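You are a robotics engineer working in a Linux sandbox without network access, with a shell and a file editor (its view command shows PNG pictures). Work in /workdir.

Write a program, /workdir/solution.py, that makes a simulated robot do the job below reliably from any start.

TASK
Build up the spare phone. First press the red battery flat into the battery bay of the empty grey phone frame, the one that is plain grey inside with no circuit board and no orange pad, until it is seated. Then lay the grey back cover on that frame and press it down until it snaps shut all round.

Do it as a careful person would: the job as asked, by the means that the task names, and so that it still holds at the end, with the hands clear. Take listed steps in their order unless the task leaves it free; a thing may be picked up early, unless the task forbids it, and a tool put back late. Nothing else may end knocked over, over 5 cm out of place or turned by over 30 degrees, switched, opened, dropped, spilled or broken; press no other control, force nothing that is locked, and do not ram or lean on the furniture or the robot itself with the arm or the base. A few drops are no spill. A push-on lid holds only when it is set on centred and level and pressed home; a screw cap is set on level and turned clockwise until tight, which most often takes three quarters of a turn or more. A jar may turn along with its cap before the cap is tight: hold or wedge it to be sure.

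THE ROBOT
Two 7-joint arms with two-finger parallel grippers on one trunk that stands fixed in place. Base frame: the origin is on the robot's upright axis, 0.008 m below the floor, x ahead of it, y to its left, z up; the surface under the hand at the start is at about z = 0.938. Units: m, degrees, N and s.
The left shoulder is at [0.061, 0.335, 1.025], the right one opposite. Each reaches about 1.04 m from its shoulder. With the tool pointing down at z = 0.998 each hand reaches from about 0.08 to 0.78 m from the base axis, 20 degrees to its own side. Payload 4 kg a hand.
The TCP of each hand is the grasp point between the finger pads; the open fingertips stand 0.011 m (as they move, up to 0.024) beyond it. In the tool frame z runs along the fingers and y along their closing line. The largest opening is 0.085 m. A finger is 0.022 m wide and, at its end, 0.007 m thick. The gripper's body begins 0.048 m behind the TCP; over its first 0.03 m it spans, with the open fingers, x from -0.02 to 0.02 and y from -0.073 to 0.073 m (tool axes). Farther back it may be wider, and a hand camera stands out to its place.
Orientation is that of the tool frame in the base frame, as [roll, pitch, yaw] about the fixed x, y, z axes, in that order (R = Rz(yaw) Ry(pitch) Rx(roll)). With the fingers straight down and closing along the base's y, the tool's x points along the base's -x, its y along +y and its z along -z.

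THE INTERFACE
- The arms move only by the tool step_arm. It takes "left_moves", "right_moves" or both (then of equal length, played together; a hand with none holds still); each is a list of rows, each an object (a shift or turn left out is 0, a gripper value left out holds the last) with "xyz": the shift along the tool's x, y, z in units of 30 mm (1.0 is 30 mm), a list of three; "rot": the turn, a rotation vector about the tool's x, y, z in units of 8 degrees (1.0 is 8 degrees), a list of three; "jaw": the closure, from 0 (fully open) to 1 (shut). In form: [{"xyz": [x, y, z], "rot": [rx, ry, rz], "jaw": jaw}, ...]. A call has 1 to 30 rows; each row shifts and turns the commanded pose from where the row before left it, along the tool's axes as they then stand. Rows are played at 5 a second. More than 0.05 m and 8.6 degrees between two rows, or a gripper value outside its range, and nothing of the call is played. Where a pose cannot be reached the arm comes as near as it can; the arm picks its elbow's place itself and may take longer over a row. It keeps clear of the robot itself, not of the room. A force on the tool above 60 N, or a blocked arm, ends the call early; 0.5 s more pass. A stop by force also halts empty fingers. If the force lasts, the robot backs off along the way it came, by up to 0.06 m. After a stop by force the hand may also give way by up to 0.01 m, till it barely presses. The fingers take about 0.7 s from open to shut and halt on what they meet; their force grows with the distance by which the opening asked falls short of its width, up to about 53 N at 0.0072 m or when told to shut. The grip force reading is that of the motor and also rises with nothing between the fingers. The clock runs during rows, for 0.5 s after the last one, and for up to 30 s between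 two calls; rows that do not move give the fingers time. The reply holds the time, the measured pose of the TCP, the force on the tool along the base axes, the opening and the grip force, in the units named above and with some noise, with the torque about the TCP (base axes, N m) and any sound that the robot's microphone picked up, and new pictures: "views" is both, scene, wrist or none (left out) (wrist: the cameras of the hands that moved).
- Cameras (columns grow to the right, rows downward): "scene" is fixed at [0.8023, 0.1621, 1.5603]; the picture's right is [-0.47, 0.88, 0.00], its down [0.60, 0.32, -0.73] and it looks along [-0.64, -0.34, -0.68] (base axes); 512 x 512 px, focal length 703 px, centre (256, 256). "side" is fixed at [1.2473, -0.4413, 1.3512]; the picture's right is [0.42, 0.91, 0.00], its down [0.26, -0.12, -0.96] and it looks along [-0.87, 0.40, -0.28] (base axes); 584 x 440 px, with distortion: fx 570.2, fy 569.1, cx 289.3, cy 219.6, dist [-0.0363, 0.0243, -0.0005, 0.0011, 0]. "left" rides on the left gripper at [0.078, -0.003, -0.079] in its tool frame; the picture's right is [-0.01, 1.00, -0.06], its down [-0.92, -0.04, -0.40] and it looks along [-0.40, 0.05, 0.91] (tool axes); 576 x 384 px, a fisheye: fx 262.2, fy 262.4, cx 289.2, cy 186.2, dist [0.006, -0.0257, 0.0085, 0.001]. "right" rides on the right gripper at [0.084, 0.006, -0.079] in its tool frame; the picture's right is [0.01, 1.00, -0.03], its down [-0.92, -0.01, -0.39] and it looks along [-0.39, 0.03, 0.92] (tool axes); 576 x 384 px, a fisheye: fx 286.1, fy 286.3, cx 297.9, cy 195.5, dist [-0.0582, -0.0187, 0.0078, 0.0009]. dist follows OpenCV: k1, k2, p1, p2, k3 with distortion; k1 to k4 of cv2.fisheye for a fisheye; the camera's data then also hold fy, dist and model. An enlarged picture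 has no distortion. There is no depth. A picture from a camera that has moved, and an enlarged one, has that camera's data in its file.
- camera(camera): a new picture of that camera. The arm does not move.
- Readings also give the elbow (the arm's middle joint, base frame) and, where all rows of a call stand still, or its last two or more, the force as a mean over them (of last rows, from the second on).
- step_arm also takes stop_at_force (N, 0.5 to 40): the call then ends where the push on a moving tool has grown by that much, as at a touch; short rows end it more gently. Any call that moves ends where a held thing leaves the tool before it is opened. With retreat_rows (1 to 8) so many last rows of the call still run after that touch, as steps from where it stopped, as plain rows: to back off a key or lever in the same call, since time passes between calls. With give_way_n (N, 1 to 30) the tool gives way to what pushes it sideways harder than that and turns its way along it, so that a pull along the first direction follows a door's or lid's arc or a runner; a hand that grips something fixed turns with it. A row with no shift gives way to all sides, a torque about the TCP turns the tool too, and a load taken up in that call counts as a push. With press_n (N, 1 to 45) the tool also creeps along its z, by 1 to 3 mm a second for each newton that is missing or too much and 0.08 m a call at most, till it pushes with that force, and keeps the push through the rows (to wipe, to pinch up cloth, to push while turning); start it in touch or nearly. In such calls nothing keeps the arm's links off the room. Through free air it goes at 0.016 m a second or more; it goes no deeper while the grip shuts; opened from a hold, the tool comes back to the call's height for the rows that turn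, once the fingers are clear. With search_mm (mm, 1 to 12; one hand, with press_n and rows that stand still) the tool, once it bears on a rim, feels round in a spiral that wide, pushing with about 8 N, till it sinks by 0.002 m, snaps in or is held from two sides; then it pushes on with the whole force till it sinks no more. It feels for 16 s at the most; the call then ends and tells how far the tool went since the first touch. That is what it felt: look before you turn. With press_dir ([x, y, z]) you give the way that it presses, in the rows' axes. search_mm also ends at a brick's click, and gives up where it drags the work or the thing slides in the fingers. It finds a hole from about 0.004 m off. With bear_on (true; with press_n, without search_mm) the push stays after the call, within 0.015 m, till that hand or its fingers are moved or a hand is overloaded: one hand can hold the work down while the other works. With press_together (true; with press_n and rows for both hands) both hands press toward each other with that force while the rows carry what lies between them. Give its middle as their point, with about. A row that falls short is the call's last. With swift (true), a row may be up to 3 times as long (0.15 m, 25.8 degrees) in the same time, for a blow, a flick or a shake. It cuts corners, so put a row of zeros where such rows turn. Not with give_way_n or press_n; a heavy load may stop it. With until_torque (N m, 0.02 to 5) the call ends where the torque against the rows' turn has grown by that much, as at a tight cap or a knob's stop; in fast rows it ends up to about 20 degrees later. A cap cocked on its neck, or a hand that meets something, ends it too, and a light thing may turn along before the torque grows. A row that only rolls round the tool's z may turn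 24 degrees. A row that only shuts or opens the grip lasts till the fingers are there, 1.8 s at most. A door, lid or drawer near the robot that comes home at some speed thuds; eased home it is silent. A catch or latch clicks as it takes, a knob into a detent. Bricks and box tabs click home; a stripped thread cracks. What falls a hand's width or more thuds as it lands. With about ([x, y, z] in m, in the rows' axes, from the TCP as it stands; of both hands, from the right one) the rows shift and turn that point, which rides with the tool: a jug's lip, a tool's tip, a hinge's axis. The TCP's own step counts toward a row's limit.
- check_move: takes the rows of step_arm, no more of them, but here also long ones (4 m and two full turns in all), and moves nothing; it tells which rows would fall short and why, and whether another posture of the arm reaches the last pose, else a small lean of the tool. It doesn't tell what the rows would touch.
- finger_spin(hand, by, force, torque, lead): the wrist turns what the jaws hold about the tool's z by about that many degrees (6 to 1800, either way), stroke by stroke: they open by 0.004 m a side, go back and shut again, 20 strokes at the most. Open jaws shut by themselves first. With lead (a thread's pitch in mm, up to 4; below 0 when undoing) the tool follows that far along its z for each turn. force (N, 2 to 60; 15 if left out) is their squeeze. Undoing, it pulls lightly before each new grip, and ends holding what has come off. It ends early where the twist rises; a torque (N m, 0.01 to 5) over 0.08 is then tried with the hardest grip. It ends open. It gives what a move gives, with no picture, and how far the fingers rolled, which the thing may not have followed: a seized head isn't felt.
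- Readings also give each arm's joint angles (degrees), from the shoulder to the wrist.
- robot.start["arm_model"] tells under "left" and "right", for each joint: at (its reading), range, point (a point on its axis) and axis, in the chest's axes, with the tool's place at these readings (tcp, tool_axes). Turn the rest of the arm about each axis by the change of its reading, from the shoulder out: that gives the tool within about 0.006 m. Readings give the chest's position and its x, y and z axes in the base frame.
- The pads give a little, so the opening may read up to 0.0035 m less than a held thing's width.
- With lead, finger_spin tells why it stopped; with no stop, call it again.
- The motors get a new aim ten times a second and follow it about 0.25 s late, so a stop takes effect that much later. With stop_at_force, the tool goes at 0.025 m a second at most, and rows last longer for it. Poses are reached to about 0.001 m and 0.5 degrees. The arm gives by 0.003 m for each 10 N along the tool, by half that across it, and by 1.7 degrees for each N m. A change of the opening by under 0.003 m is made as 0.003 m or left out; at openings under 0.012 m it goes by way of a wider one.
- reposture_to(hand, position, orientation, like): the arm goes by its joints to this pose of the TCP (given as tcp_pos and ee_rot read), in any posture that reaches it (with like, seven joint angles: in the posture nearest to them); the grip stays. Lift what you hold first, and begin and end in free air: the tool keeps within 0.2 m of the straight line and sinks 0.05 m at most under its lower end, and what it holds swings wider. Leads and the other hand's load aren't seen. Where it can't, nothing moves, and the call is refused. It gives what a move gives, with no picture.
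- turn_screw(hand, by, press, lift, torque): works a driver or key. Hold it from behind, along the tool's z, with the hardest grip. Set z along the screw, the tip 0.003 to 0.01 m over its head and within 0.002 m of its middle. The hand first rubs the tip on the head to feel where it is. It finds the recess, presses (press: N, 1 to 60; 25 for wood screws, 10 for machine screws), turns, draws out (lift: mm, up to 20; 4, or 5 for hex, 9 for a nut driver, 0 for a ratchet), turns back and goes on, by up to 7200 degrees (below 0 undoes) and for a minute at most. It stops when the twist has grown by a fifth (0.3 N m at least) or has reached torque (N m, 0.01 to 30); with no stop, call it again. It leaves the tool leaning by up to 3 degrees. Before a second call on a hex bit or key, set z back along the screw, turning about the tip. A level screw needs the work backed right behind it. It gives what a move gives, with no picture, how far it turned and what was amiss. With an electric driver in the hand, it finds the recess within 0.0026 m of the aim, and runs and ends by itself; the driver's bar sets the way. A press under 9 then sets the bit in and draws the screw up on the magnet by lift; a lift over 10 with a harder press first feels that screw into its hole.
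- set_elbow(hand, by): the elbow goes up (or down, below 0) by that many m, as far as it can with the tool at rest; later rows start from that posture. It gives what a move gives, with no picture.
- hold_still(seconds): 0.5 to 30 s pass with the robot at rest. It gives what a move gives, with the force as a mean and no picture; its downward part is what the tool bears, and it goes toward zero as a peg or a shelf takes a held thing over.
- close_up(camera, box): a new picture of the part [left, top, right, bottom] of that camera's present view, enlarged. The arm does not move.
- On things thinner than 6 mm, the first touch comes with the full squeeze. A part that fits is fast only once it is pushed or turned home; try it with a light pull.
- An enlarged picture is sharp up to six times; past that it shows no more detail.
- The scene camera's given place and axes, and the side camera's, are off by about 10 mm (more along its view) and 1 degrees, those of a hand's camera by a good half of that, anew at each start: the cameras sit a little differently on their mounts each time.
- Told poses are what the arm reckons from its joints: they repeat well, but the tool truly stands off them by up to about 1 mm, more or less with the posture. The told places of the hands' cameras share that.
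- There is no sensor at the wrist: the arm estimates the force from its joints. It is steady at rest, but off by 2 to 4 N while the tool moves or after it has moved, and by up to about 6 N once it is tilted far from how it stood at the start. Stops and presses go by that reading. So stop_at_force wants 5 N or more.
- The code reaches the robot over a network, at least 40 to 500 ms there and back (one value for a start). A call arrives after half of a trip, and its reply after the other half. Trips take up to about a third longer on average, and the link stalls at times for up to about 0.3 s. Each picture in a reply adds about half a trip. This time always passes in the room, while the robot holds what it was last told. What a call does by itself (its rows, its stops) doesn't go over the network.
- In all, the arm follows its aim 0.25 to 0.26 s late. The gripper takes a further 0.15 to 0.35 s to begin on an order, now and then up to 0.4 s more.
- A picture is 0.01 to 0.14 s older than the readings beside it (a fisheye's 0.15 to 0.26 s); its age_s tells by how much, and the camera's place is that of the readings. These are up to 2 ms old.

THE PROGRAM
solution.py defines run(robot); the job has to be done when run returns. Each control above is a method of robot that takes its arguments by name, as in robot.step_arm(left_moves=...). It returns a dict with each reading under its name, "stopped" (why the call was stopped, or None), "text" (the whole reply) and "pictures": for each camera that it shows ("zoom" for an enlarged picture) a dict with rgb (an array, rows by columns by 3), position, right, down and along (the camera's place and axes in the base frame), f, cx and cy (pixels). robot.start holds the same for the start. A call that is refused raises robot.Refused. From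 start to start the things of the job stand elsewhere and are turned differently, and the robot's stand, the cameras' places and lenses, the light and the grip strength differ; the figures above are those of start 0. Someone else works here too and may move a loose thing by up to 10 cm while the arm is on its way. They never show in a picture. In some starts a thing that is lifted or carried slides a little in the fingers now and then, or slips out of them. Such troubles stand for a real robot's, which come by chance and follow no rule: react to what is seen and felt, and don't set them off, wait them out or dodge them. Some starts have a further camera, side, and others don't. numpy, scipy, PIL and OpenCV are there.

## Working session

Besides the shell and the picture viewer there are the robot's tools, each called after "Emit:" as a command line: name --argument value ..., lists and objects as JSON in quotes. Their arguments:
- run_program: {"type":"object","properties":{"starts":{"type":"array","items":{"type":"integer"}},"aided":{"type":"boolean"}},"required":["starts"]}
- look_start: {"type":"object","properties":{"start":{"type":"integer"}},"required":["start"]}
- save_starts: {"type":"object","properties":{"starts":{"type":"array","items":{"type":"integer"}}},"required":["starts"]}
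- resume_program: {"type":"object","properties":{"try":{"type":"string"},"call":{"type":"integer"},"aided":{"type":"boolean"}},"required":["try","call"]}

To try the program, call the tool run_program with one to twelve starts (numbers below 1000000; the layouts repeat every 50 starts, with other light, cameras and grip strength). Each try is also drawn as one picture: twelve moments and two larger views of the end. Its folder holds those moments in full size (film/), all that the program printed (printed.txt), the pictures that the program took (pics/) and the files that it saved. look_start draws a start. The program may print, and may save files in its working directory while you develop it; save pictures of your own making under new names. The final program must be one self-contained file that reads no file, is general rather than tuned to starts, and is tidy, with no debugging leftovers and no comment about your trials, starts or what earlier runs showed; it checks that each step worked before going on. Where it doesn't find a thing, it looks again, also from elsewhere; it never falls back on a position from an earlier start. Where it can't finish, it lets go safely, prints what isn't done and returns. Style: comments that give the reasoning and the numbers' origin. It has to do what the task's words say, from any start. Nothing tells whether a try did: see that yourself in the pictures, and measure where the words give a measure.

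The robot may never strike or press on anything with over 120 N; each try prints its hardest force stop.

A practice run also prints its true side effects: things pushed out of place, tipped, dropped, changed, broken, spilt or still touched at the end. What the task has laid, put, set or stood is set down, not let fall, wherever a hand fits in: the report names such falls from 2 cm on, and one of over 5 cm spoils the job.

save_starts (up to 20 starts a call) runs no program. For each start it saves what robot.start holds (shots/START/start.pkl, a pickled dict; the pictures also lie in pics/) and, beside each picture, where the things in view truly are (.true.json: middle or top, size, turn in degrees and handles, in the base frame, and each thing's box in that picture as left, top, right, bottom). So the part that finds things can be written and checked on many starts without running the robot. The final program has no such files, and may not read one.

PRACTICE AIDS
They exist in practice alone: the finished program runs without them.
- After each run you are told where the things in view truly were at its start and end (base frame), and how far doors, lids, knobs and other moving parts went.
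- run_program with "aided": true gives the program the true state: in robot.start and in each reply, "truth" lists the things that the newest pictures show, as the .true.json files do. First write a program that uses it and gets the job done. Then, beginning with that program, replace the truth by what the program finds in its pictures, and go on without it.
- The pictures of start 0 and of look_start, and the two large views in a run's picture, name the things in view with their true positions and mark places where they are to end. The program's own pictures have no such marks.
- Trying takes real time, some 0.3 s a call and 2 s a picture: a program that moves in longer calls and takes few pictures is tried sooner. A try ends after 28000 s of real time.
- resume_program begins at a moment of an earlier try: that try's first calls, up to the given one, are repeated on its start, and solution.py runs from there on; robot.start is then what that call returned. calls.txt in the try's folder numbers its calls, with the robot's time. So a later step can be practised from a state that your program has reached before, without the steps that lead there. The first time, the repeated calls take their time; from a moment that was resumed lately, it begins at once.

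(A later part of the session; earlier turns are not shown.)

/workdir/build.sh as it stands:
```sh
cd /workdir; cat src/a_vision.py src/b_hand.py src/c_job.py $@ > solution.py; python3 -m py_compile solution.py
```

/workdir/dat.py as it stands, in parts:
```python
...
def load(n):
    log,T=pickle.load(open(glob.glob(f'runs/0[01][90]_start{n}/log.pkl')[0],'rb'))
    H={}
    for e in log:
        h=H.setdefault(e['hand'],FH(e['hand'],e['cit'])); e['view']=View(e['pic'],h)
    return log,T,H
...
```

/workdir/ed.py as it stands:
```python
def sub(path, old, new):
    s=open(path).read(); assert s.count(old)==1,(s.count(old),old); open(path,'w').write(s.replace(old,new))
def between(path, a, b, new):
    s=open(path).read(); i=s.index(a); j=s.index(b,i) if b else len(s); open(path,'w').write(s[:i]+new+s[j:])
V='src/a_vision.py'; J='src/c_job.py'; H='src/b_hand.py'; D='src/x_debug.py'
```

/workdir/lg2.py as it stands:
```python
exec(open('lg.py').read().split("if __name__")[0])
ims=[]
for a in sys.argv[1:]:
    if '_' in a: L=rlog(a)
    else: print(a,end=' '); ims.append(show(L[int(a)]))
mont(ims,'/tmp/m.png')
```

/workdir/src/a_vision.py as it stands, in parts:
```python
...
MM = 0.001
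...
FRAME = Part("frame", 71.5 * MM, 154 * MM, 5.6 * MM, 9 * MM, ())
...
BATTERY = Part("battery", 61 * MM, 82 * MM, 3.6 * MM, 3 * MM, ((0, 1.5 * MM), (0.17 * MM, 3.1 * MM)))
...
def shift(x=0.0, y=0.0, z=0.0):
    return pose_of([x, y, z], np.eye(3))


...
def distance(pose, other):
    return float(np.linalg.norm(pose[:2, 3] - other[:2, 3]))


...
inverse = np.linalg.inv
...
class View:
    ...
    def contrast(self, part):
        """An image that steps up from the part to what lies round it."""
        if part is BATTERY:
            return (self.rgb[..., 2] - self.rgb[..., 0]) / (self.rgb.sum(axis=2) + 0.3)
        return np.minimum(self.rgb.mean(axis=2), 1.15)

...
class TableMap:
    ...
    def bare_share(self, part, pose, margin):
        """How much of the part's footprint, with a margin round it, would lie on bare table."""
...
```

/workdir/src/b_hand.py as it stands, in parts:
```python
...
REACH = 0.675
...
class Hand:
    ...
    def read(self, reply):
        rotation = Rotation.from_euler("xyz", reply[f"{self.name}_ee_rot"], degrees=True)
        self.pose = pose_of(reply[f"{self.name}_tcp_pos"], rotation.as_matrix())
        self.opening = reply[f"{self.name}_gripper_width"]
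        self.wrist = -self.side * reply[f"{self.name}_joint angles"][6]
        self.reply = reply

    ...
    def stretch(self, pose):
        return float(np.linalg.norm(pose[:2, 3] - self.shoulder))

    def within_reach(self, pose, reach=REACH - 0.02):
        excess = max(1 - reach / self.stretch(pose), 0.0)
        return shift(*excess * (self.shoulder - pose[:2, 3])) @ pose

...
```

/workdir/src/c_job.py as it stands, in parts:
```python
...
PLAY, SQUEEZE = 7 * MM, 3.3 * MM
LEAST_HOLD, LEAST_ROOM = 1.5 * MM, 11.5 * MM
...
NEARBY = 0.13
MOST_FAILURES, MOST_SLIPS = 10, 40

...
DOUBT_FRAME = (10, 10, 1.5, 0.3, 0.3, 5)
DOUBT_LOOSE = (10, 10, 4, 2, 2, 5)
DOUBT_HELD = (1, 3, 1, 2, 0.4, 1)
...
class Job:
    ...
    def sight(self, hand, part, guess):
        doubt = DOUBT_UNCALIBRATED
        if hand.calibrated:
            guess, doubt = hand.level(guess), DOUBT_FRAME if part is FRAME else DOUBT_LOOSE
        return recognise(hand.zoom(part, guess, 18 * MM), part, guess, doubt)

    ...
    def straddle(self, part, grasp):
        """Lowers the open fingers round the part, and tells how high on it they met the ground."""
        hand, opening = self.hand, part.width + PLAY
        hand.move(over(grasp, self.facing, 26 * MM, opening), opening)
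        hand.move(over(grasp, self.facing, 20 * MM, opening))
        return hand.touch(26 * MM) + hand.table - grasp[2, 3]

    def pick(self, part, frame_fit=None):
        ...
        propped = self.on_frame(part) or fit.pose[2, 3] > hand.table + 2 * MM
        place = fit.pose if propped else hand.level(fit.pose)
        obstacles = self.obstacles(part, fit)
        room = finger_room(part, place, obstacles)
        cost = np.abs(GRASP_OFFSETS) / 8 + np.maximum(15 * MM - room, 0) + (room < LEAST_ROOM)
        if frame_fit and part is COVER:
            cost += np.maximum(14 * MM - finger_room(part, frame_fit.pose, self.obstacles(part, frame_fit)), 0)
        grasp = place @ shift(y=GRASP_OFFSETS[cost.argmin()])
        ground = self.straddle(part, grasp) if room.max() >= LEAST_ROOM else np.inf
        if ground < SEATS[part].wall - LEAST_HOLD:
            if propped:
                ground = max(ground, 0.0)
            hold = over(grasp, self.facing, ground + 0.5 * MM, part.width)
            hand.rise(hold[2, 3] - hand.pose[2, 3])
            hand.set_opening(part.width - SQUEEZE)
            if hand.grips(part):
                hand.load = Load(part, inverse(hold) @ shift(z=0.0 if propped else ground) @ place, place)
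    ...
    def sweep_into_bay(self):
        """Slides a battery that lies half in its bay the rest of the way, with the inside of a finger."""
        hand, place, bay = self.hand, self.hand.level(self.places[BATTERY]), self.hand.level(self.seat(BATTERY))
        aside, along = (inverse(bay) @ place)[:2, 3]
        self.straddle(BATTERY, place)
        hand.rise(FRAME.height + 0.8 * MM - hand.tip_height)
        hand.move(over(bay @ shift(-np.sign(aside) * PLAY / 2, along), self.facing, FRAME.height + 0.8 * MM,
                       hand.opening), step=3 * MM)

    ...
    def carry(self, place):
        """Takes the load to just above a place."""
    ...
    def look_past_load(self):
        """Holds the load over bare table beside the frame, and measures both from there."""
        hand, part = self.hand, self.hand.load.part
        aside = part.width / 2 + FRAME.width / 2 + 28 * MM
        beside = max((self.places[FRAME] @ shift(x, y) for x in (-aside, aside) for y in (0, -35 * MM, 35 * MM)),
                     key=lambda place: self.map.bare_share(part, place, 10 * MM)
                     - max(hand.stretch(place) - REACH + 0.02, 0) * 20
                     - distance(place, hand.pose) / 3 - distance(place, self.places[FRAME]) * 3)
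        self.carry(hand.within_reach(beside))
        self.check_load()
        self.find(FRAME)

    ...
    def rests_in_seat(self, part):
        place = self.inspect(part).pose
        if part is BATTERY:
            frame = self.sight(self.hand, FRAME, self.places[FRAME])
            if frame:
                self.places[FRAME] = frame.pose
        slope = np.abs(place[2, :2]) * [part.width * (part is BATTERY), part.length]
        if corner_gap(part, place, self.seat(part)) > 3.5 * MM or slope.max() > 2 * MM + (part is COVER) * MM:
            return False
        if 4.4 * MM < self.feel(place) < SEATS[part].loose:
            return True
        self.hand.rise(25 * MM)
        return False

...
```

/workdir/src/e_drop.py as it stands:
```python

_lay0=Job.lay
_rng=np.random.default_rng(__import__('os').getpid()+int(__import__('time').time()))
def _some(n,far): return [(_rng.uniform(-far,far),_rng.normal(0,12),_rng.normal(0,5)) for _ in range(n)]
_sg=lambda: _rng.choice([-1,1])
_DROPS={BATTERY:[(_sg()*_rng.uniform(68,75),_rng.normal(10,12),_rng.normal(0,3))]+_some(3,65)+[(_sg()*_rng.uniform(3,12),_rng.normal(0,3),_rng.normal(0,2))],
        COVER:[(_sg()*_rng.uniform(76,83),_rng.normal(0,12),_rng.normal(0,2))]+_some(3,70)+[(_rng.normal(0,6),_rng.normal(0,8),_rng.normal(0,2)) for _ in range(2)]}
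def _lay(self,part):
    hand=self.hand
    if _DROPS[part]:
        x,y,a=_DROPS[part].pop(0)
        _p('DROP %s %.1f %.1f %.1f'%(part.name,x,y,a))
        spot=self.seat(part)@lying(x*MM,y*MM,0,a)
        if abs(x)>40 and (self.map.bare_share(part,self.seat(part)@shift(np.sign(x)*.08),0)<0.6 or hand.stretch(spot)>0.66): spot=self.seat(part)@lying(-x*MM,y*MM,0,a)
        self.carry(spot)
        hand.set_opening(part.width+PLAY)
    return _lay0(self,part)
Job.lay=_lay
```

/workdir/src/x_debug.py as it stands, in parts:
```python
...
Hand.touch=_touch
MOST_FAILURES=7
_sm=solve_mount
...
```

View /tmp/m.png

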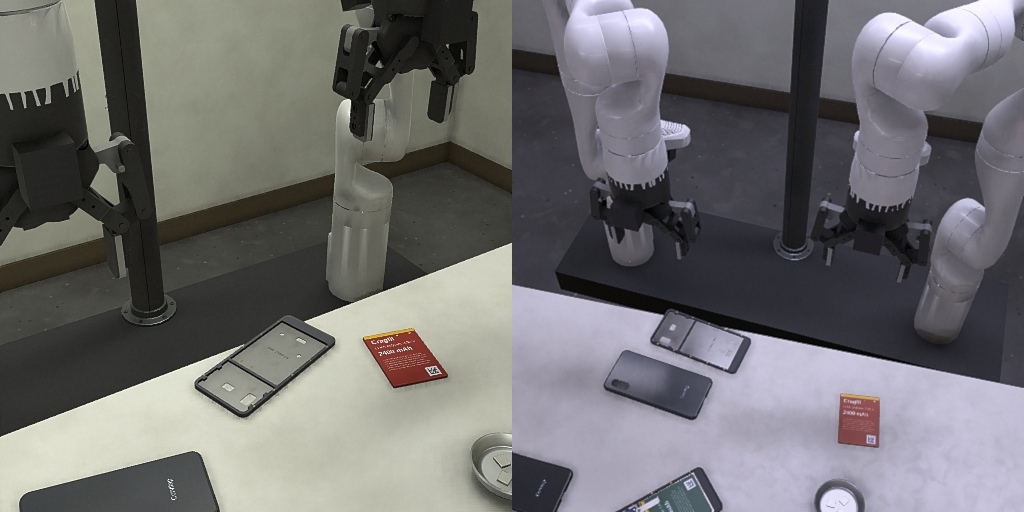

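```bash
cd /workdir && python3 - <<'E'
exec(open('ed.py').read())
sub(J,'DOUBT_LOOSE = (10, 10, 4, 2, 2, 5)','DOUBT_LOOSE = (10, 10, 4, 2, 4, 5)')
sub(J,'MOST_FAILURES, MOST_SLIPS = 10, 40','MOST_FAILURES, MOST_SLIPS = 16, 40')
sub(J,'self.straddle(part, grasp) if room.max() >= LEAST_ROOM else np.inf','self.straddle(part, grasp)')
sub(J,'-np.sign(aside) * PLAY / 2','-np.sign(aside) * (PLAY / 2 + MM)')
between(J,'        hand, part = self.hand, self.hand.load.part\n        aside','        self.carry(hand.within_reach(beside))','''        hand, frame = self.hand, self.places[FRAME]
        part, in_tool, _ = hand.load
        aside = part.width / 2 + FRAME.width / 2 + 28 * MM
        places = [frame @ shift(x, y * MM) for x in (-aside, aside) for y in range(-90, 91, 15)]
        beside = max((place for place in places if 0 < (in_tool @ inverse(place) @ frame)[0, 3] < 60 * MM),
                     key=lambda place: self.map.bare_share(part, place, 10 * MM)
                     - max(hand.stretch(place) - REACH + 0.02, 0) * 20
                     - distance(place, hand.pose) / 3 - distance(place, frame) * 3)
''')
between(J,'        if part is BATTERY:\n            frame = self.sight','        slope =','''        frame = self.sight(self.hand, FRAME, self.places[FRAME])
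        if frame:
            self.places[FRAME] = frame.pose
''')
E
sed -i 's/^MOST_FAILURES=7/MOST_FAILURES=8/' src/x_debug.py; sh build.sh src/e_drop.py src/x_debug.py
```

```text
(no output)
```

Emit:
run_program --starts '[9,10,11,13,17]'

```text
start 9: the program ran to its end; ended at 539 s after 281 calls; force stops 0; side effects: flat battery on the floor; bath was pushed out of place; picture: runs/023_start9/film.png
truly, at the start (base frame, m): spare phone frame middle [0.411, -0.136, 0.929], turned -172.0 degrees; grey back cover middle [0.505, -0.147, 0.93], turned -169.0 degrees; red phone battery middle [0.466, 0.169, 0.928], turned 108.0 degrees; battery bracket middle [0.648, -0.056, 0.933], turned to 0.0 degrees (shut 0.0, open 95.0); scrap shield can middle [0.615, 0.133, 0.935], turned 174.0 degrees; steel scrap dish middle [0.626, 0.132, 0.936], turned 54.0 degrees; scrap shield can middle [0.63, 0.122, 0.935], turned -66.0 degrees; scrap shield can middle [0.632, 0.141, 0.935], turned 54.0 degrees; black phone under repair middle [0.67, -0.064, 0.93], turned 131.0 degrees; black back cover middle [0.684, -0.278, 0.93], turned -167.0 degrees; customer phone middle [0.684, -0.278, 0.929], turned -167.0 degrees; green phone battery middle [0.685, -0.051, 0.93], turned 131.0 degrees; alcohol dispenser dish middle [0.701, -0.429, 1.012], slid to -0.0 (shut 0.0, open 0.005); hot plate dial middle [0.735, 0.111, 0.984], turned to 0.0 degrees (shut 0.0, open 90.0); corroded green board middle [0.62, 0.319, 0.928], turned -170.0 degrees; alcohol dispenser middle [0.701, -0.429, 0.965], turned 69.0 degrees
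truly, at the end (base frame, m): spare phone frame middle [0.411, -0.136, 0.929], turned -172.0 degrees; alcohol dispenser dish middle [0.701, -0.429, 1.012], slid to -0.0 (shut 0.0, open 0.005); cleaner start button middle [0.722, 0.413, 0.999], slid to -0.0 (shut 0.0, open 0.003); alcohol dispenser middle [0.701, -0.429, 0.965], turned 69.0 degrees; corroded green board middle [0.62, 0.319, 0.928], turned -170.0 degrees; black back cover middle [0.684, -0.278, 0.93], turned -167.0 degrees; customer phone middle [0.684, -0.278, 0.929], turned -167.0 degrees; grey back cover middle [0.505, -0.147, 0.93], turned -169.0 degrees; cleaner lid middle [0.841, 0.416, 1.022], turned to -0.0 degrees (shut 0.0, open 100.0); ultrasonic cleaner middle [0.817, 0.424, 0.973], turned -108.0 degrees
truly, parts that move: battery bracket turns from 0 (shut) to 95 (open) degrees: 0 at the start, 0 to 0 on the way, 0 at the end; alcohol dispenser dish slides from 0 (shut) to 5 (open) mm: -0 at the start, -0 to -0 on the way, -0 at the end; hot plate dial turns from 0 (shut) to 90 (open) degrees: 0 at the start, 0 to 0 on the way, 0 at the end; cleaner start button slides from 0 (shut) to 3 (open) mm: -0 at the start, -0 to -0 on the way, -0 at the end; bracket screw turns from 0 (shut) to 720 (open) degrees: 0 at the start, 0 to 0 on the way, 0 at the end; phone power key slides from 0 (shut) to 1 (open) mm: -0 at the start, -0 to -0 on the way, -0 at the end; cleaner lid turns from 0 (shut) to 100 (open) degrees: -0 at the start, -0 to -0 on the way, -0 at the end; curing lamp button slides from 0 (shut) to 3 (open) mm: -0 at the start, -0 to -0 on the way, -0 at the end
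Looking again: the battery slipped out of the fingers.
Looking again: the battery slipped out of the fingers.
Looking again: the battery is no longer where it was.
Looking again: the battery is no longer where it was.
Looking again: the battery is no longer where it was.
Looking again: the battery is no longer where it was.
Looking again: the battery is no longer where it was.
Looking again: the battery is no longer where it was.
Looking again: the battery is no longer where it was.
Looking again: the battery is no longer where it was.
Not done: the battery is not pressed home.
Not done: the cover is not pressed home.

start 10: the program ran to its end; ended at 550 s after 354 calls; force stops 0; side effects: none; picture: runs/023_start10/film.png
truly, at the start (base frame, m): spare phone frame middle [0.483, -0.019, 0.94], turned -136.0 degrees; grey back cover middle [0.506, -0.233, 0.941], turned 159.0 degrees; red phone battery middle [0.492, 0.088, 0.939], turned 77.0 degrees; bracket screw middle [0.661, -0.185, 0.945], turned to 0.0 degrees (shut 0.0, open 720.0); scrap shield can middle [0.656, 0.083, 0.945], turned -129.0 degrees; scrap shield can middle [0.659, 0.102, 0.945], turned 111.0 degrees; battery bracket middle [0.663, -0.17, 0.944], turned to 0.0 degrees (shut 0.0, open 95.0); steel scrap dish middle [0.663, 0.092, 0.947], turned 111.0 degrees; black back cover middle [0.65, -0.394, 0.941], turned 176.0 degrees; customer phone middle [0.65, -0.394, 0.94], turned 176.0 degrees; scrap shield can middle [0.674, 0.09, 0.945], turned -9.0 degrees; black phone under repair middle [0.684, -0.161, 0.94], turned 174.0 degrees; green phone battery middle [0.686, -0.141, 0.941], turned 174.0 degrees; alcohol dispenser dish middle [0.619, -0.538,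 1.023], slid to -0.0 (shut 0.0, open 0.005); alcohol dispenser middle [0.619, -0.538, 0.976], turned 61.0 degrees; corroded green board middle [0.703, 0.209, 0.938], turned 166.0 degrees
truly, at the end (base frame, m): spare phone frame middle [0.464, -0.067, 0.94], turned -136.0 degrees; alcohol dispenser dish middle [0.619, -0.538, 1.023], slid to -0.0 (shut 0.0, open 0.005); alcohol dispenser middle [0.619, -0.538, 0.976], turned 61.0 degrees; black back cover middle [0.65, -0.394, 0.941], turned 176.0 degrees; customer phone middle [0.65, -0.394, 0.94], turned 176.0 degrees; phone middle frame middle [0.783, -0.402, 0.949], turned 177.0 degrees; blue opening pick middle [0.793, -0.497, 0.947], turned 104.0 degrees; bracket screw middle [0.661, -0.185, 0.945], turned to 0.0 degrees (shut 0.0, open 720.0)
truly, parts that move: bracket screw turns from 0 (shut) to 720 (open) degrees: 0 at the start, 0 to 0 on the way, 0 at the end; battery bracket turns from 0 (shut) to 95 (open) degrees: 0 at the start, 0 to 0 on the way, 0 at the end; alcohol dispenser dish slides from 0 (shut) to 5 (open) mm: -0 at the start, -0 to -0 on the way, -0 at the end; cleaner start button slides from 0 (shut) to 3 (open) mm: -0 at the start, -0 to -0 on the way, -0 at the end; hot plate dial turns from 0 (shut) to 90 (open) degrees: 0 at the start, 0 to 0 on the way, 0 at the end; phone power key slides from 0 (shut) to 1 (open) mm: -0 at the start, -0 to -0 on the way, -0 at the end
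Looking again: the battery slipped out of the fingers.
Looking again: the battery slipped out of the fingers.
Looking again: the battery slipped out of the fingers.
Looking again: the battery slipped out of the fingers.
Looking again: the battery slipped out of the fingers.
The battery is pressed home.
Looking again: the cover slipped out of the fingers.
Looking again: the cover had to be pushed to a better place.
Looking again: the cover slipped out of the fingers.
Looking again: the cover slipped out of the fingers.
Looking again: the cover slipped out of the fingers.
Looking again: the cover slipped out of the fingers.
Looking again: the right hand did not get there (stopped in row 3 (right hand): the held thing left the tool; the commanded pose is now the measured one).
Looking again: the cover slipped out of the fingers.
The cover is pressed home.

start 11: the program ran to its end; ended at 369 s after 195 calls; force stops 0; side effects: none; picture: runs/023_start11/film.png
truly, at the start (base frame, m): spare phone frame middle [0.43, 0.071, 0.934], turned 122.0 degrees; grey back cover middle [0.453, -0.108, 0.935], turned -176.0 degrees; red phone battery middle [0.415, 0.214, 0.933], turned 93.0 degrees; battery bracket middle [0.619, -0.027, 0.938], turned to 0.0 degrees (shut 0.0, open 95.0); green phone battery middle [0.603, 0.007, 0.935], turned -123.0 degrees; black phone under repair middle [0.62, -0.004, 0.935], turned -123.0 degrees; scrap shield can middle [0.567, 0.208, 0.94], turned -156.0 degrees; black back cover middle [0.651, -0.243, 0.935], turned -176.0 degrees; customer phone middle [0.651, -0.243, 0.934], turned -176.0 degrees; scrap shield can middle [0.578, 0.224, 0.94], turned 84.0 degrees; steel scrap dish middle [0.577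, 0.213, 0.941], turned 84.0 degrees; scrap shield can middle [0.586, 0.206, 0.94], turned -36.0 degrees; corroded green board middle [0.564, 0.359, 0.932], turned 180.0 degrees; cleaner start button middle [0.658, 0.334, 1.004], slid to -0.0 (shut 0.0, open 0.003); alcohol dispenser dish middle [0.651, -0.39, 1.017], slid to -0.0 (shut 0.0, open 0.005); hot plate dial middle [0.688, 0.164, 0.989], turned to 0.0 degrees (shut 0.0, open 90.0)
truly, at the end (base frame, m): spare phone frame middle [0.43, 0.072, 0.934], turned 122.0 degrees; alcohol dispenser dish middle [0.651, -0.39, 1.017], slid to -0.0 (shut 0.0, open 0.005); corroded green board middle [0.564, 0.359, 0.932], turned 180.0 degrees; cleaner start button middle [0.658, 0.334, 1.004], slid to -0.0 (shut 0.0, open 0.003); alcohol dispenser middle [0.651, -0.39, 0.97], turned 55.0 degrees; cleaner lid middle [0.765, 0.386, 1.027], turned to -0.0 degrees (shut 0.0, open 100.0); phone power key middle [0.615, -0.265, 0.934], slid to -0.0 (shut 0.0, open 0.001); ultrasonic cleaner middle [0.74, 0.383, 0.977], turned -84.0 degrees; scrap shield can middle [0.578, 0.224, 0.94], turned 84.0 degrees; scrap shield can middle [0.567, 0.208, 0.94], turned -156.0 degrees; steel scrap dish middle [0.577, 0.213, 0.941], turned 84.0 degrees; scrap shield can middle [0.586, 0.206, 0.94], turned -36.0 degrees; black back cover middle [0.651, -0.243, 0.935], turned -176.0 degrees; customer phone middle [0.651, -0.243, 0.934], turned -176.0 degrees; curing lamp tray middle [0.772, 0.547, 0.945], slid to 0.0 (shut 0.0, open 0.175); glue curing lamp middle [0.8, 0.55, 0.964], turned -84.0 degrees
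truly, parts that move: battery bracket turns from 0 (shut) to 95 (open) degrees: 0 at the start, 0 to 0 on the way, 0 at the end; cleaner start button slides from 0 (shut) to 3 (open) mm: -0 at the start, -0 to -0 on the way, -0 at the end; alcohol dispenser dish slides from 0 (shut) to 5 (open) mm: -0 at the start, -0 to -0 on the way, -0 at the end; hot plate dial turns from 0 (shut) to 90 (open) degrees: 0 at the start, 0 to 0 on the way, 0 at the end; cleaner lid turns from 0 (shut) to 100 (open) degrees: -0 at the start, -0 to -0 on the way, -0 at the end; curing lamp tray slides from 0 (shut) to 175 (open) mm: 0 at the start, 0 to 0 on the way, 0 at the end; phone power key slides from 0 (shut) to 1 (open) mm: -0 at the start, -0 to -0 on the way, -0 at the end
Looking again: the battery slipped out of the fingers.
Looking again: the battery is hemmed in.
Looking again: the battery is hemmed in.
Looking again: the battery is hemmed in.
Looking again: the battery is hemmed in.
Looking again: the battery is hemmed in.
Looking again: the battery is hemmed in.
Looking again: the battery is hemmed in.
Looking again: the battery is hemmed in.
Not done: the battery is not pressed home.
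Not done: the cover is not pressed home.

start 13: the program ran to its end; ended at 731 s after 427 calls; force stops 0; side effects: none; picture: runs/023_start13/film.png
truly, at the start (base frame, m): spare phone frame middle [0.382, -0.023, 0.925], turned 19.0 degrees; red phone battery middle [0.439, 0.094, 0.924], turned 96.0 degrees; scrap shield can middle [0.593, 0.073, 0.93], turned -159.0 degrees; grey back cover middle [0.446, -0.228, 0.926], turned 177.0 degrees; scrap shield can middle [0.605, 0.088, 0.93], turned 81.0 degrees; steel scrap dish middle [0.603, 0.077, 0.932], turned 81.0 degrees; scrap shield can middle [0.612, 0.07, 0.93], turned -39.0 degrees; corroded green board middle [0.607, 0.238, 0.923], turned 171.0 degrees; cleaner start button middle [0.698, 0.186, 0.995], slid to -0.0 (shut 0.0, open 0.003); hot plate dial middle [0.703, 0.013, 0.98], turned to 0.0 degrees (shut 0.0, open 90.0); battery bracket middle [0.596, -0.154, 0.929], turned to 0.0 degrees (shut 0.0, open 95.0); phone power key middle [0.573, -0.392, 0.925], slid to -0.0 (shut 0.0, open 0.001); black back cover middle [0.609, -0.37, 0.926], turned -177.0 degrees; customer phone middle [0.609, -0.37, 0.925], turned -177.0 degrees; black phone under repair middle [0.617, -0.145, 0.925], turned 174.0 degrees; green phone battery middle [0.619, -0.125, 0.926], turned 174.0 degrees
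truly, at the end (base frame, m): spare phone frame middle [0.438, -0.052, 0.925], turned 21.0 degrees; alcohol dispenser dish middle [0.592, -0.524, 1.008], slid to -0.0 (shut 0.0, open 0.005); alcohol dispenser middle [0.592, -0.524, 0.961], turned 70.0 degrees; black back cover middle [0.609, -0.37, 0.926], turned -177.0 degrees; customer phone middle [0.609, -0.37, 0.925], turned -177.0 degrees; corroded green board middle [0.607, 0.238, 0.923], turned 171.0 degrees; soldering iron lead middle [0.669, 0.658, 0.926]; blue opening pick middle [0.755, -0.461, 0.932], turned 108.0 degrees; phone middle frame middle [0.739, -0.366, 0.934], turned -179.0 degrees; cleaner start button middle [0.698, 0.186, 0.995], slid to -0.0 (shut 0.0, open 0.003); curing lamp button middle [0.804, 0.343, 0.991], slid to -0.0 (shut 0.0, open 0.003); small green antenna board middle [0.752, -0.298, 0.936], turned -179.0 degrees; battery bracket middle [0.596, -0.154, 0.929], turned to 0.0 degrees (shut 0.0, open 95.0)
truly, parts that move: cleaner start button slides from 0 (shut) to 3 (open) mm: -0 at the start, -0 to -0 on the way, -0 at the end; hot plate dial turns from 0 (shut) to 90 (open) degrees: 0 at the start, 0 to 0 on the way, 0 at the end; battery bracket turns from 0 (shut) to 95 (open) degrees: 0 at the start, 0 to 0 on the way, 0 at the end; phone power key slides from 0 (shut) to 1 (open) mm: -0 at the start, -0 to -0 on the way, -0 at the end; cleaner lid turns from 0 (shut) to 100 (open) degrees: -0 at the start, -0 to -0 on the way, -0 at the end; alcohol dispenser dish slides from 0 (shut) to 5 (open) mm: -0 at the start, -0 to -0 on the way, -0 at the end; curing lamp button slides from 0 (shut) to 3 (open) mm: -0 at the start, -0 to -0 on the way, -0 at the end; bracket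 screw turns from 0 (shut) to 720 (open) degrees: 0 at the start, 0 to 0 on the way, 0 at the end
Looking again: the battery slipped out of the fingers.
Looking again: the battery slipped out of the fingers.
Looking again: the battery slipped out of the fingers.
Looking again: the battery slipped out of the fingers.
Looking again: the battery slipped out of the fingers.
Looking again: the battery slipped out of the fingers.
Looking again: the battery slipped out of the fingers.
Looking again: the battery had to be pushed to a better place.
The battery is pressed home.
Looking again: the right hand did not get there (stopped in row 3 (right hand): the held thing left the tool; the commanded pose is now the measured one).
Looking again: the cover slipped out of the fingers.
Looking again: the cover is hemmed in.
Looking again: the cover had to be pushed to a better place.
Looking again: the right hand did not get there (stopped in row 2 (right hand): the held thing left the tool; the commanded pose is now the measured one).
Looking again: the cover slipped out of the fingers.
Looking again: the cover is hemmed in.
Looking again: the cover is hemmed in.
Looking again: the cover is hemmed in.
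Looking again: the cover is hemmed in.
Not done: the cover is not pressed home.

start 17: the program ran to its end; ended at 363 s after 250 calls; force stops 0; side effects: flat battery tipped; flat battery on the floor; picture: runs/023_start17/film.png
truly, at the start (base frame, m): spare phone frame middle [0.352, -0.057, 0.943], turned 174.0 degrees; grey back cover middle [0.446, -0.094, 0.944], turned 176.0 degrees; red phone battery middle [0.414, 0.219, 0.942], turned 100.0 degrees; scrap shield can middle [0.543, 0.223, 0.948], turned 149.0 degrees; scrap shield can middle [0.552, 0.207, 0.948], turned -91.0 degrees; steel scrap dish middle [0.552, 0.218, 0.95], turned 149.0 degrees; scrap shield can middle [0.562, 0.223, 0.948], turned 29.0 degrees; battery bracket middle [0.626, -0.034, 0.947], turned to 0.0 degrees (shut 0.0, open 95.0); green phone battery middle [0.617, 0.002, 0.944], turned -133.0 degrees; black phone under repair middle [0.631, -0.011, 0.943], turned -133.0 degrees; black back cover middle [0.648, -0.232, 0.944], turned -179.0 degrees; customer phone middle [0.648, -0.232, 0.943], turned -179.0 degrees; corroded green board middle [0.583, 0.374, 0.941], turned -157.0 degrees; hot plate dial middle [0.701, 0.159, 0.998], turned to 0.0 degrees (shut 0.0, open 90.0); cleaner start button middle [0.678, 0.33, 1.013], slid to -0.0 (shut 0.0, open 0.003); alcohol dispenser dish middle [0.644, -0.422, 1.026], slid to -0.0 (shut 0.0, open 0.005)
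truly, at the end (base frame, m): spare phone frame middle [0.352, -0.057, 0.943], turned 174.0 degrees; alcohol dispenser dish middle [0.644, -0.422, 1.026], slid to -0.0 (shut 0.0, open 0.005); alcohol dispenser middle [0.644, -0.422, 0.979], turned 123.0 degrees; corroded green board middle [0.583, 0.374, 0.941], turned -157.0 degrees; scrap shield can middle [0.543, 0.223, 0.948], turned 149.0 degrees; scrap shield can middle [0.562, 0.223, 0.948], turned 29.0 degrees; phone power key middle [0.611, -0.253, 0.943], slid to -0.0 (shut 0.0, open 0.001); steel scrap dish middle [0.552, 0.218, 0.95], turned 149.0 degrees; scrap shield can middle [0.552, 0.207, 0.948], turned -91.0 degrees; cleaner lid middle [0.788, 0.377, 1.036], turned to -0.0 degrees (shut 0.0, open 100.0); ultrasonic cleaner middle [0.762, 0.376, 0.986], turned -86.0 degrees; black back cover middle [0.648, -0.232, 0.944], turned -179.0 degrees; customer phone middle [0.648, -0.232, 0.943], turned -179.0 degrees; hot plate dial middle [0.701, 0.159, 0.998], turned to 0.0 degrees (shut 0.0, open 90.0)
truly, parts that move: battery bracket turns from 0 (shut) to 95 (open) degrees: 0 at the start, 0 to 0 on the way, 0 at the end; hot plate dial turns from 0 (shut) to 90 (open) degrees: 0 at the start, 0 to 0 on the way, 0 at the end; cleaner start button slides from 0 (shut) to 3 (open) mm: -0 at the start, -0 to -0 on the way, -0 at the end; alcohol dispenser dish slides from 0 (shut) to 5 (open) mm: -0 at the start, -0 to -0 on the way, -0 at the end; cleaner lid turns from 0 (shut) to 100 (open) degrees: -0 at the start, -0 to -0 on the way, -0 at the end; phone power key slides from 0 (shut) to 1 (open) mm: -0 at the start, -0 to -0 on the way, -0 at the end; curing lamp button slides from 0 (shut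) to 3 (open) mm: -0 at the start, -0 to -0 on the way, -0 at the end
Looking again: the battery slipped out of the fingers.
Looking again: the battery slipped out of the fingers.
Looking again: the battery is no longer where it was.
Looking again: the battery is no longer where it was.
Looking again: the battery is no longer where it was.
Looking again: the battery is no longer where it was.
Looking again: the battery is no longer where it was.
Looking again: the battery is no longer where it was.
Looking again: the battery is no longer where it was.
Looking again: the battery is no longer where it was.
Not done: the battery is not pressed home.
Not done: the cover is not pressed home.
```

```bash
cd /workdir && f(){ grep -E "DROP|PRINT|room|shove|sweep|touch|rests|carry|Fit\(0\.[5-8]" runs/$1/dbg.txt | awk -v a=$2 -v b=$3 '$1>=a && $1<=b' | sed -E 's/sight +(left|right) ([a-z]+) \[[^]]*\]/see \1 \2/'| cut -c1-140; echo; }; f 023_start9 60 130; f 023_start17 60 130; f 023_start11 60 130; f 023_start13 400 700
```

```text
  72.2 touch 0.63
  77.4 DROP battery -69.2 5.3 -0.9
  77.4 > carry  [340.18 -131.59 926.28 y-172.84 t0.11]
  80.5 PRINT Looking again: the battery slipped out of the fingers.
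 104.1 touch 0.38
 109.2 DROP battery -58.5 -9.4 0.5
 109.2 > carry  [348.67 -115.54 926.18 y-171.49 t0.09]
 115.6 PRINT Looking again: the battery slipped out of the fingers.
 121.0 PRINT Looking again: the battery is no longer where it was.

  69.1 touch 0.60
  74.1 DROP battery 71.6 19.2 -1.5
  74.1 > carry  [422.66 -63.97 939.58 y172.31 t0.19]
  76.9 PRINT Looking again: the battery slipped out of the fingers.
  90.5 see left frame -> Fit(0.72 [352.13 -57.44 939.50 y173.79 t0.17])
  90.5 rests_in_seat  battery -> False
 101.5 touch 7.33
 106.3 DROP battery 36.7 2.5 4.6
 106.3 > carry  [317.51 -36.03 939.55 y178.39 t0.17]
 108.2 PRINT Looking again: the battery slipped out of the fingers.
 113.2 PRINT Looking again: the battery is no longer where it was.

  65.9 touch 0.23
  70.8 DROP battery -70.5 3.1 -1.6
  70.8 > carry  [482.38 21.08 931.12 y120.71 t0.06]
  76.7 PRINT Looking again: the battery slipped out of the fingers.
  85.3 room [5 4 4 4 4 4 4 4 4 3 3 3 3 3 3 3 2 1 0 0 0]
  92.0 touch 5.73
  92.0 > shove battery [482.23 21.10 931.00 y119.88 t0.00] rel [-70.33 -16.62 0.10 y-2.42 t0.05]
  92.0 PRINT Looking again: the battery is hemmed in.
 120.2 room [5 5 5 5 4 4 4 4 4 4 4 4 3 3 3 3 2 1 0 0 0]
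 127.1 touch 5.53
 127.1 > shove battery [482.34 20.86 931.00 y119.86 t0.00] rel [-70.65 -16.71 -0.06 y-2.40 t0.07]
 127.1 PRINT Looking again: the battery is hemmed in.

 411.0 touch 0.35
 413.2 PRINT Looking again: the right hand did not get there (stopped in row 3 (right hand): the held thing left the tool; the commanded pos
 449.6 touch 0.45
 454.7 DROP cover -80.2 0.1 -1.4
 454.7 > carry  [364.10 -80.82 921.50 y19.04 t0.37]
 463.4 PRINT Looking again: the cover slipped out of the fingers.
 482.7 see left cover -> Fit(0.86 [366.23 -78.95 920.08 y19.97 t2.03])
 482.7 room [3 3 3 3 3 3 3 3 3 3 3 3 3 2 2 2 2 2 2 2 2]
 482.7 room [ 9  9  9  9  9  9  9  9  9  9  9  9  9  9  9  9  9  9  9  9 22]
 490.5 touch 5.25
 490.5 > shove cover [366.23 -78.95 922.00 y19.97 t0.00] rel [-76.67 1.43 0.01 y-1.29 t0.23]
 490.5 PRINT Looking again: the cover is hemmed in.
 514.7 see left cover -> Fit(0.87 [366.19 -78.83 919.83 y19.89 t2.10])
 514.7 room [4 4 4 4 4 4 4 4 4 4 4 4 4 3 3 3 3 3 3 3 3]
 514.7 room [ 9  9  9  9  9  9  9  9  9  9  9  9  9  9  9  9  9  9 22 22 22]
 522.4 touch 5.35
 522.4 > shove cover [366.19 -78.83 922.00 y19.89 t0.00] rel [-77.74 2.19 0.23 y-1.40 t0.25]
 539.5    shoved to [-0.36 12.50 24.60 y-89.79 t0.10]
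 541.2 PRINT Looking again: the cover had to be pushed to a better place.
 555.4 room [22 22 22 22 22 22 22  5  5  5  5  5  5  5  5  5  5  5  5  5  4]
 555.4 room [ 9  9  9  9  9  9  9  9  9  9  9  9  9  9  9  9 22 22 22 22 22]
 563.1 touch 0.47
 563.9 PRINT Looking again: the right hand did not get there (stopped in row 2 (right hand): the held thing left the tool; the commanded pos
 583.8 room [22 22 22 22 22 22  6  6  6  6  6  6  6  6  6  6  6  6  6  6  6]
 583.8 room [ 9  9  9  9  9  9  9  9  9  9  9  9  9  9  9  9 10 22 22 22 22]
 591.9 touch 0.35
 597.0 DROP cover -11.9 -10.4 -2.4
 597.0 > carry  [432.58 -66.16 921.80 y18.83 t0.25]
 601.0 PRINT Looking again: the cover slipped out of the fingers.
 606.0 see left cover -> Fit(0.86 [431.09 -66.09 922.77 y19.67 t0.84])
 608.3 see left cover -> Fit(0.86 [430.98 -65.98 922.60 y19.74 t1.15])
 608.3 rests_in_seat  cover -> False
 611.1 see left cover -> Fit(0.86 [431.04 -66.18 922.49 y19.75 t1.28])
 611.1 room [0 0 0 0 0 0 0 0 0 0 0 0 0 0 0 0 0 0 0 0 0]
 618.5 touch 6.65
 618.5 > shove cover [431.04 -66.18 922.49 y19.75 t1.28] rel [-13.31 -9.83 0.70 y-1.53 t1.33]
 618.5 PRINT Looking again: the cover is hemmed in.
 642.8 see left cover -> Fit(0.86 [431.23 -65.82 925.10 y19.03 t2.84])
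 642.8 rests_in_seat  cover -> False
 645.6 see left cover -> Fit(0.86 [430.65 -66.17 922.83 y19.76 t1.24])
 645.6 room [0 0 0 0 0 0 0 0 0 0 0 0 0 0 0 0 0 0 0 0 0]
 653.3 touch 6.55
 653.3 > shove cover [430.65 -66.17 922.83 y19.76 t1.24] rel [-13.66 -9.68 1.04 y-1.52 t1.30]
 653.3 PRINT Looking again: the cover is hemmed in.
 676.2 rests_in_seat  cover -> False
 679.0 see left cover -> Fit(0.85 [430.93 -66.53 922.65 y19.90 t0.96])
 679.0 room [0 0 0 0 0 0 0 0 0 0 0 0 0 0 0 0 0 0 0 0 0]
 687.0 touch 5.45
 687.0 > shove cover [430.93 -66.53 922.65 y19.90 t0.96] rel [-13.54 -10.11 0.86 y-1.37 t0.98]
 687.0 PRINT Looking again: the cover is hemmed in.
```

```bash
cd /workdir && grep -v -E "not recog|-> None" runs/023_start9/dbg.txt | awk '$1>=115' | cut -c1-200 | head -50
```

```text
 115.6    #59 step_arm  [0.349, -0.1159, 0.9713] [0.6, 0.4, -0.6] 0.0679 [62.0, 33.6, 9.0, 74.0, -5.1, 73.0, 28.5] ['heard: thud, thud']
 115.6 PRINT Looking again: the battery slipped out of the fingers.
 115.6 > release 
 121.0 PRINT Looking again: the battery is no longer where it was.
 121.0 > survey 
 129.0 sight  left frame [410.73 -126.45 926.10 y9.00 t0.00] -> Fit(1.00 [411.95 -136.46 925.70 y-171.96 t0.11])
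 129.0 sight  right cover [502.40 -145.70 924.62 y12.00 t0.00] -> Fit(0.99 [505.21 -145.99 920.37 y-169.55 t0.86])
 151.1 > call_up  (left 90) frame
 160.3 PRINT Looking again: the battery is no longer where it was.
 160.3 > survey 
 168.3 sight  left frame [408.40 -125.68 926.10 y9.00 t0.00] -> Fit(1.00 [411.41 -136.27 925.72 y-171.93 t0.18])
 168.3 sight  right cover [503.10 -145.80 924.55 y12.00 t0.00] -> Fit(0.97 [505.43 -145.53 920.63 y-169.54 t0.85])
 176.3 sight  left battery [711.06 300.89 926.10 y6.00 t0.00] -> Fit(0.66 [713.00 302.01 924.04 y6.20 t7.32])
 176.3 > call_up  (left 90) frame
 186.7 sight  left frame [411.41 -136.27 925.72 y-171.93 t0.18] -> Fit(1.00 [410.56 -136.82 926.25 y-172.00 t0.14])
 186.7 > pick  battery Fit(1.00 [410.56 -136.82 926.25 y-172.00 t0.14])
 194.4 PRINT Looking again: the battery is no longer where it was.
 194.4 > survey 
 211.7    #116 reposture_to  [0.4502, 0.1501, 1.2032] [0.8, 0.5, 0.1] 0.0849 [20.4, 17.9, -6.7, 56.1, 1.9, 106.1, 149.1] []
 216.5 sight  left frame [408.69 -125.97 926.10 y9.00 t0.00] -> Fit(1.00 [411.78 -136.51 925.42 y-171.94 t0.15])
 216.5 sight  right cover [503.30 -145.50 924.63 y12.00 t0.00] -> Fit(0.98 [505.27 -145.93 920.61 y-169.52 t0.81])
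 236.9 sight  left battery [715.49 351.95 926.10 y174.00 t0.00] -> Fit(0.67 [715.76 349.80 927.78 y-6.56 t5.06])
 236.9 > call_up  (left 90) frame
 245.4 sight  left frame [411.78 -136.51 925.42 y-171.94 t0.15] -> Fit(1.00 [410.51 -136.61 926.32 y-171.99 t0.10])
 245.4 > pick  battery Fit(1.00 [410.51 -136.61 926.32 y-171.99 t0.10])
 252.7 PRINT Looking again: the battery is no longer where it was.
 252.7 > survey 
 268.0    #146 reposture_to  [0.4496, 0.1501, 1.2034] [-0.2, -0.1, -0.9] 0.0849 [20.6, 17.7, -6.4, 56.3, 1.9, 105.9, 149.3] []
 272.8 sight  left frame [408.40 -124.13 940.12 y9.00 t0.00] -> Fit(1.00 [411.36 -136.56 925.45 y-171.96 t0.09])
 272.8 sight  right cover [502.90 -147.70 924.66 y12.00 t0.00] -> Fit(0.97 [505.62 -145.89 920.65 y-169.51 t0.78])
 292.6 sight  left battery [720.26 392.28 926.10 y168.00 t0.00] -> Fit(0.63 [722.83 392.02 924.67 y-12.97 t0.08])
 292.6 > call_up  (left 90) frame
 301.0 sight  left frame [411.36 -136.56 925.45 y-171.96 t0.09] -> Fit(1.00 [410.74 -136.49 925.90 y-171.99 t0.08])
 304.9 sight  left frame [410.74 -136.49 925.90 y-171.99 t0.08] -> Fit(1.00 [410.57 -136.85 926.31 y-171.96 t0.13])
 308.8 sight  left frame [410.57 -136.85 926.31 y-171.96 t0.13] -> Fit(1.00 [410.97 -136.67 926.34 y-171.91 t0.39])
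 312.7 sight  left frame [410.97 -136.67 926.34 y-171.91 t0.39] -> Fit(1.00 [411.04 -136.93 926.34 y-171.93 t0.23])
 312.7 free_place  fingertips [510.05 -122.89 926.61 y-171.93 t0.23] 22.00 (left) -> [478.05 -34.89 926.34 y-171.93 t0.00]
 322.4 touch -0.04
 324.6 free_place  fingertips [312.03 -150.97 926.06 y-171.93 t0.23] 22.00 (left) -> [400.03 -22.97 926.34 y-171.93 t0.00]
 333.4 touch -0.24
 335.6 mount [-0.65  1.16  6.75] [ 0.25 -0.31  0.11] ([410.71 -136.67 926.10 y-172.11 t0.00] 0.08)
 341.0 sight  left frame [410.71 -136.67 926.10 y-172.11 t0.00] -> Fit(1.00 [410.59 -136.77 926.58 y-172.08 t0.03])
 341.0 > pick  battery Fit(1.00 [410.59 -136.77 926.58 y-172.08 t0.03])
 348.1 PRINT Looking again: the battery is no longer where it was.
 348.1 > survey 
 364.2    #191 reposture_to  [0.4505, 0.1504, 1.2029] [-0.2, -1.1, 0.7] 0.0853 [20.2, 17.9, -6.8, 56.2, 1.9, 106.0, 149.1] []
 369.0 sight  left frame [409.47 -126.93 926.10 y9.00 t0.00] -> Fit(1.00 [411.47 -136.47 926.04 y-172.05 t0.33])
 369.0 sight  right cover [502.60 -146.30 924.59 y12.00 t0.00] -> Fit(0.97 [505.34 -145.56 920.60 y-169.53 t0.78])
 388.6 > call_up  (left 90) frame
 398.0 sight  left frame [411.47 -136.47 926.04 y-172.05 t0.33] -> Fit(1.00 [410.74 -136.55 926.30 y-172.10 t0.03])
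```

View /workdir/runs/023_start9/film.png

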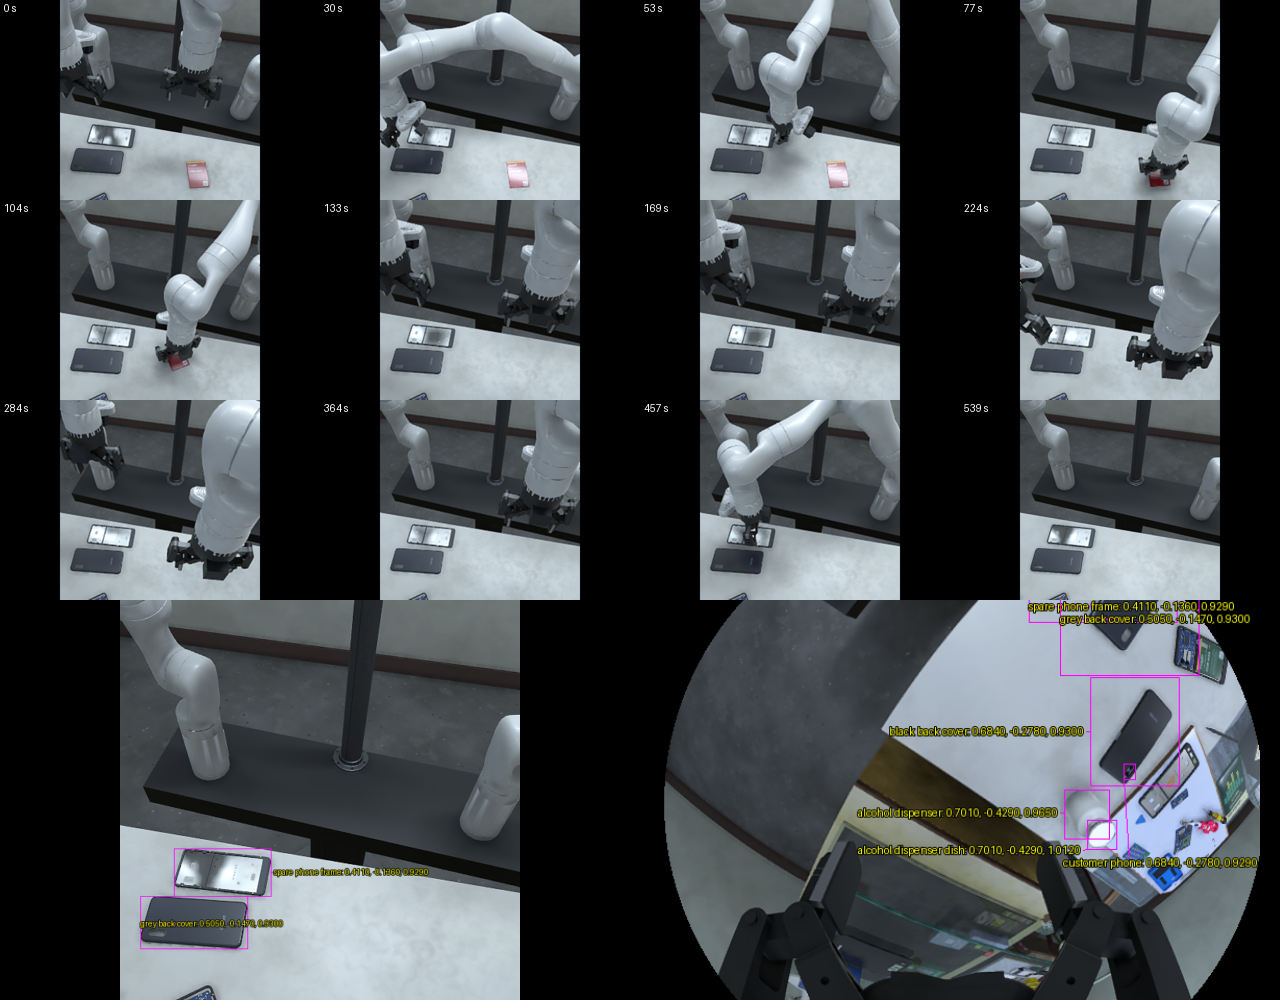

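```bash
cd /workdir && python3 lg.py 023_start9 | awk '$4=="battery" && $2>170' | grep -v None | cut -c1-140; python3 lg.py 023_start13 | awk '$4=="cover" && $2>480' | grep -v None | cut -c1-20,45-150
```

```text
28 176.3 left battery ((10, 10, 4, 2, 4, 5),) [711.06 300.89 926.10 y6.00 t0.00] [713.00 302.01 924.04 y6.20 t7.32]
35 236.9 left battery ((10, 10, 4, 2, 4, 5),) [715.49 351.95 926.10 y174.00 t0.00] [715.76 349.80 927.78 y-6.56 t5.06]
40 292.6 left battery ((10, 10, 10, 2, 2, 5),) [720.26 392.28 926.10 y168.00 t0.00] [722.83 392.02 924.67 y-12.97 t0.08]
70 482.7 left cover [367.32 -78.85 922.00 y19.47 t0.00] [366.23 -78.95 920.08 y19.97 t2.03]
74 501.1 right cover [607.69 -371.69 921.90 y3.00 t0.00] [608.41 -372.13 924.79 y-177.14 t0.57]
75 501.1 right cover [370.19 -79.19 921.90 y15.00 t0.00] [368.91 -79.64 921.53 y19.52 t0.54]
77 514.7 left cover [368.91 -79.64 922.00 y19.52 t0.00] [366.19 -78.83 919.83 y19.89 t2.10]
78 542.9 left cover [391.70 -149.36 922.00 y19.89 t0.00] [393.19 -151.96 922.12 y20.52 t0.43]
80 555.4 right cover [393.19 -151.96 921.90 y20.52 t0.00] [392.46 -152.54 921.80 y19.56 t0.56]
82 572.3 right cover) [391.68 -154.67 921.90 y18.00 t0.00] [394.42 -153.03 921.86 y19.28 t0.54]
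84 583.8 left cover [394.42 -153.03 922.00 y19.28 t0.00] [392.81 -152.18 922.50 y20.20 t0.43]
85 606.0 left cover [431.63 -65.58 922.00 y18.90 t0.00] [431.09 -66.09 922.77 y19.67 t0.84]
86 608.3 left cover [431.09 -66.09 922.00 y19.67 t0.00] [430.98 -65.98 922.60 y19.74 t1.15]
88 611.1 left cover [430.98 -65.98 922.00 y19.74 t0.00] [431.04 -66.18 922.49 y19.75 t1.28]
97 627.9 right cover) [431.69 -65.99 935.83 y18.00 t0.00] [432.35 -66.95 931.08 y18.98 t3.46]
98 642.8 left cover [432.35 -66.95 922.00 y18.98 t0.00] [431.23 -65.82 925.10 y19.03 t2.84]
100 645.6 left cover [431.23 -65.82 922.00 y19.03 t0.00] [430.65 -66.17 922.83 y19.76 t1.24]
109 662.6 right cove,) [431.47 -66.77 935.84 y18.00 t0.00] [432.57 -67.55 931.19 y19.16 t3.63]
110 676.2 left cover [432.57 -67.55 922.00 y19.16 t0.00] [431.14 -66.31 926.22 y19.81 t3.89]
112 679.0 left cover [431.14 -66.31 922.00 y19.81 t0.00] [430.93 -66.53 922.65 y19.90 t0.96]
120 697.6 right cove,) [429.38 -66.38 935.81 y18.00 t0.00] [431.29 -67.32 931.06 y19.29 t3.31]
121 710.4 left cover [431.29 -67.32 922.00 y19.29 t0.00] [429.80 -66.40 922.71 y20.09 t1.01]
123 713.2 left cover [429.80 -66.40 922.00 y20.09 t0.00] [429.89 -66.59 922.51 y20.08 t0.79]
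```

```bash
cd /workdir && grep mount runs/023_start13/dbg.txt; python3 lg2.py 023_start9 28 023_start13 70 86 88 98 110
```

```text
  60.2 mount [ 0.74  1.65 -2.86] [-0.12 -0.03 -0.57] ([438.74 -55.56 922.00 y20.49 t0.00] 0.13)
 325.4 mount [-0.54 -1.19  3.6 ] [ 0.01 -0.54  0.43] ([436.88 -57.76 921.90 y20.20 t0.00] 0.49)
28 70 86 88 98 110 
```

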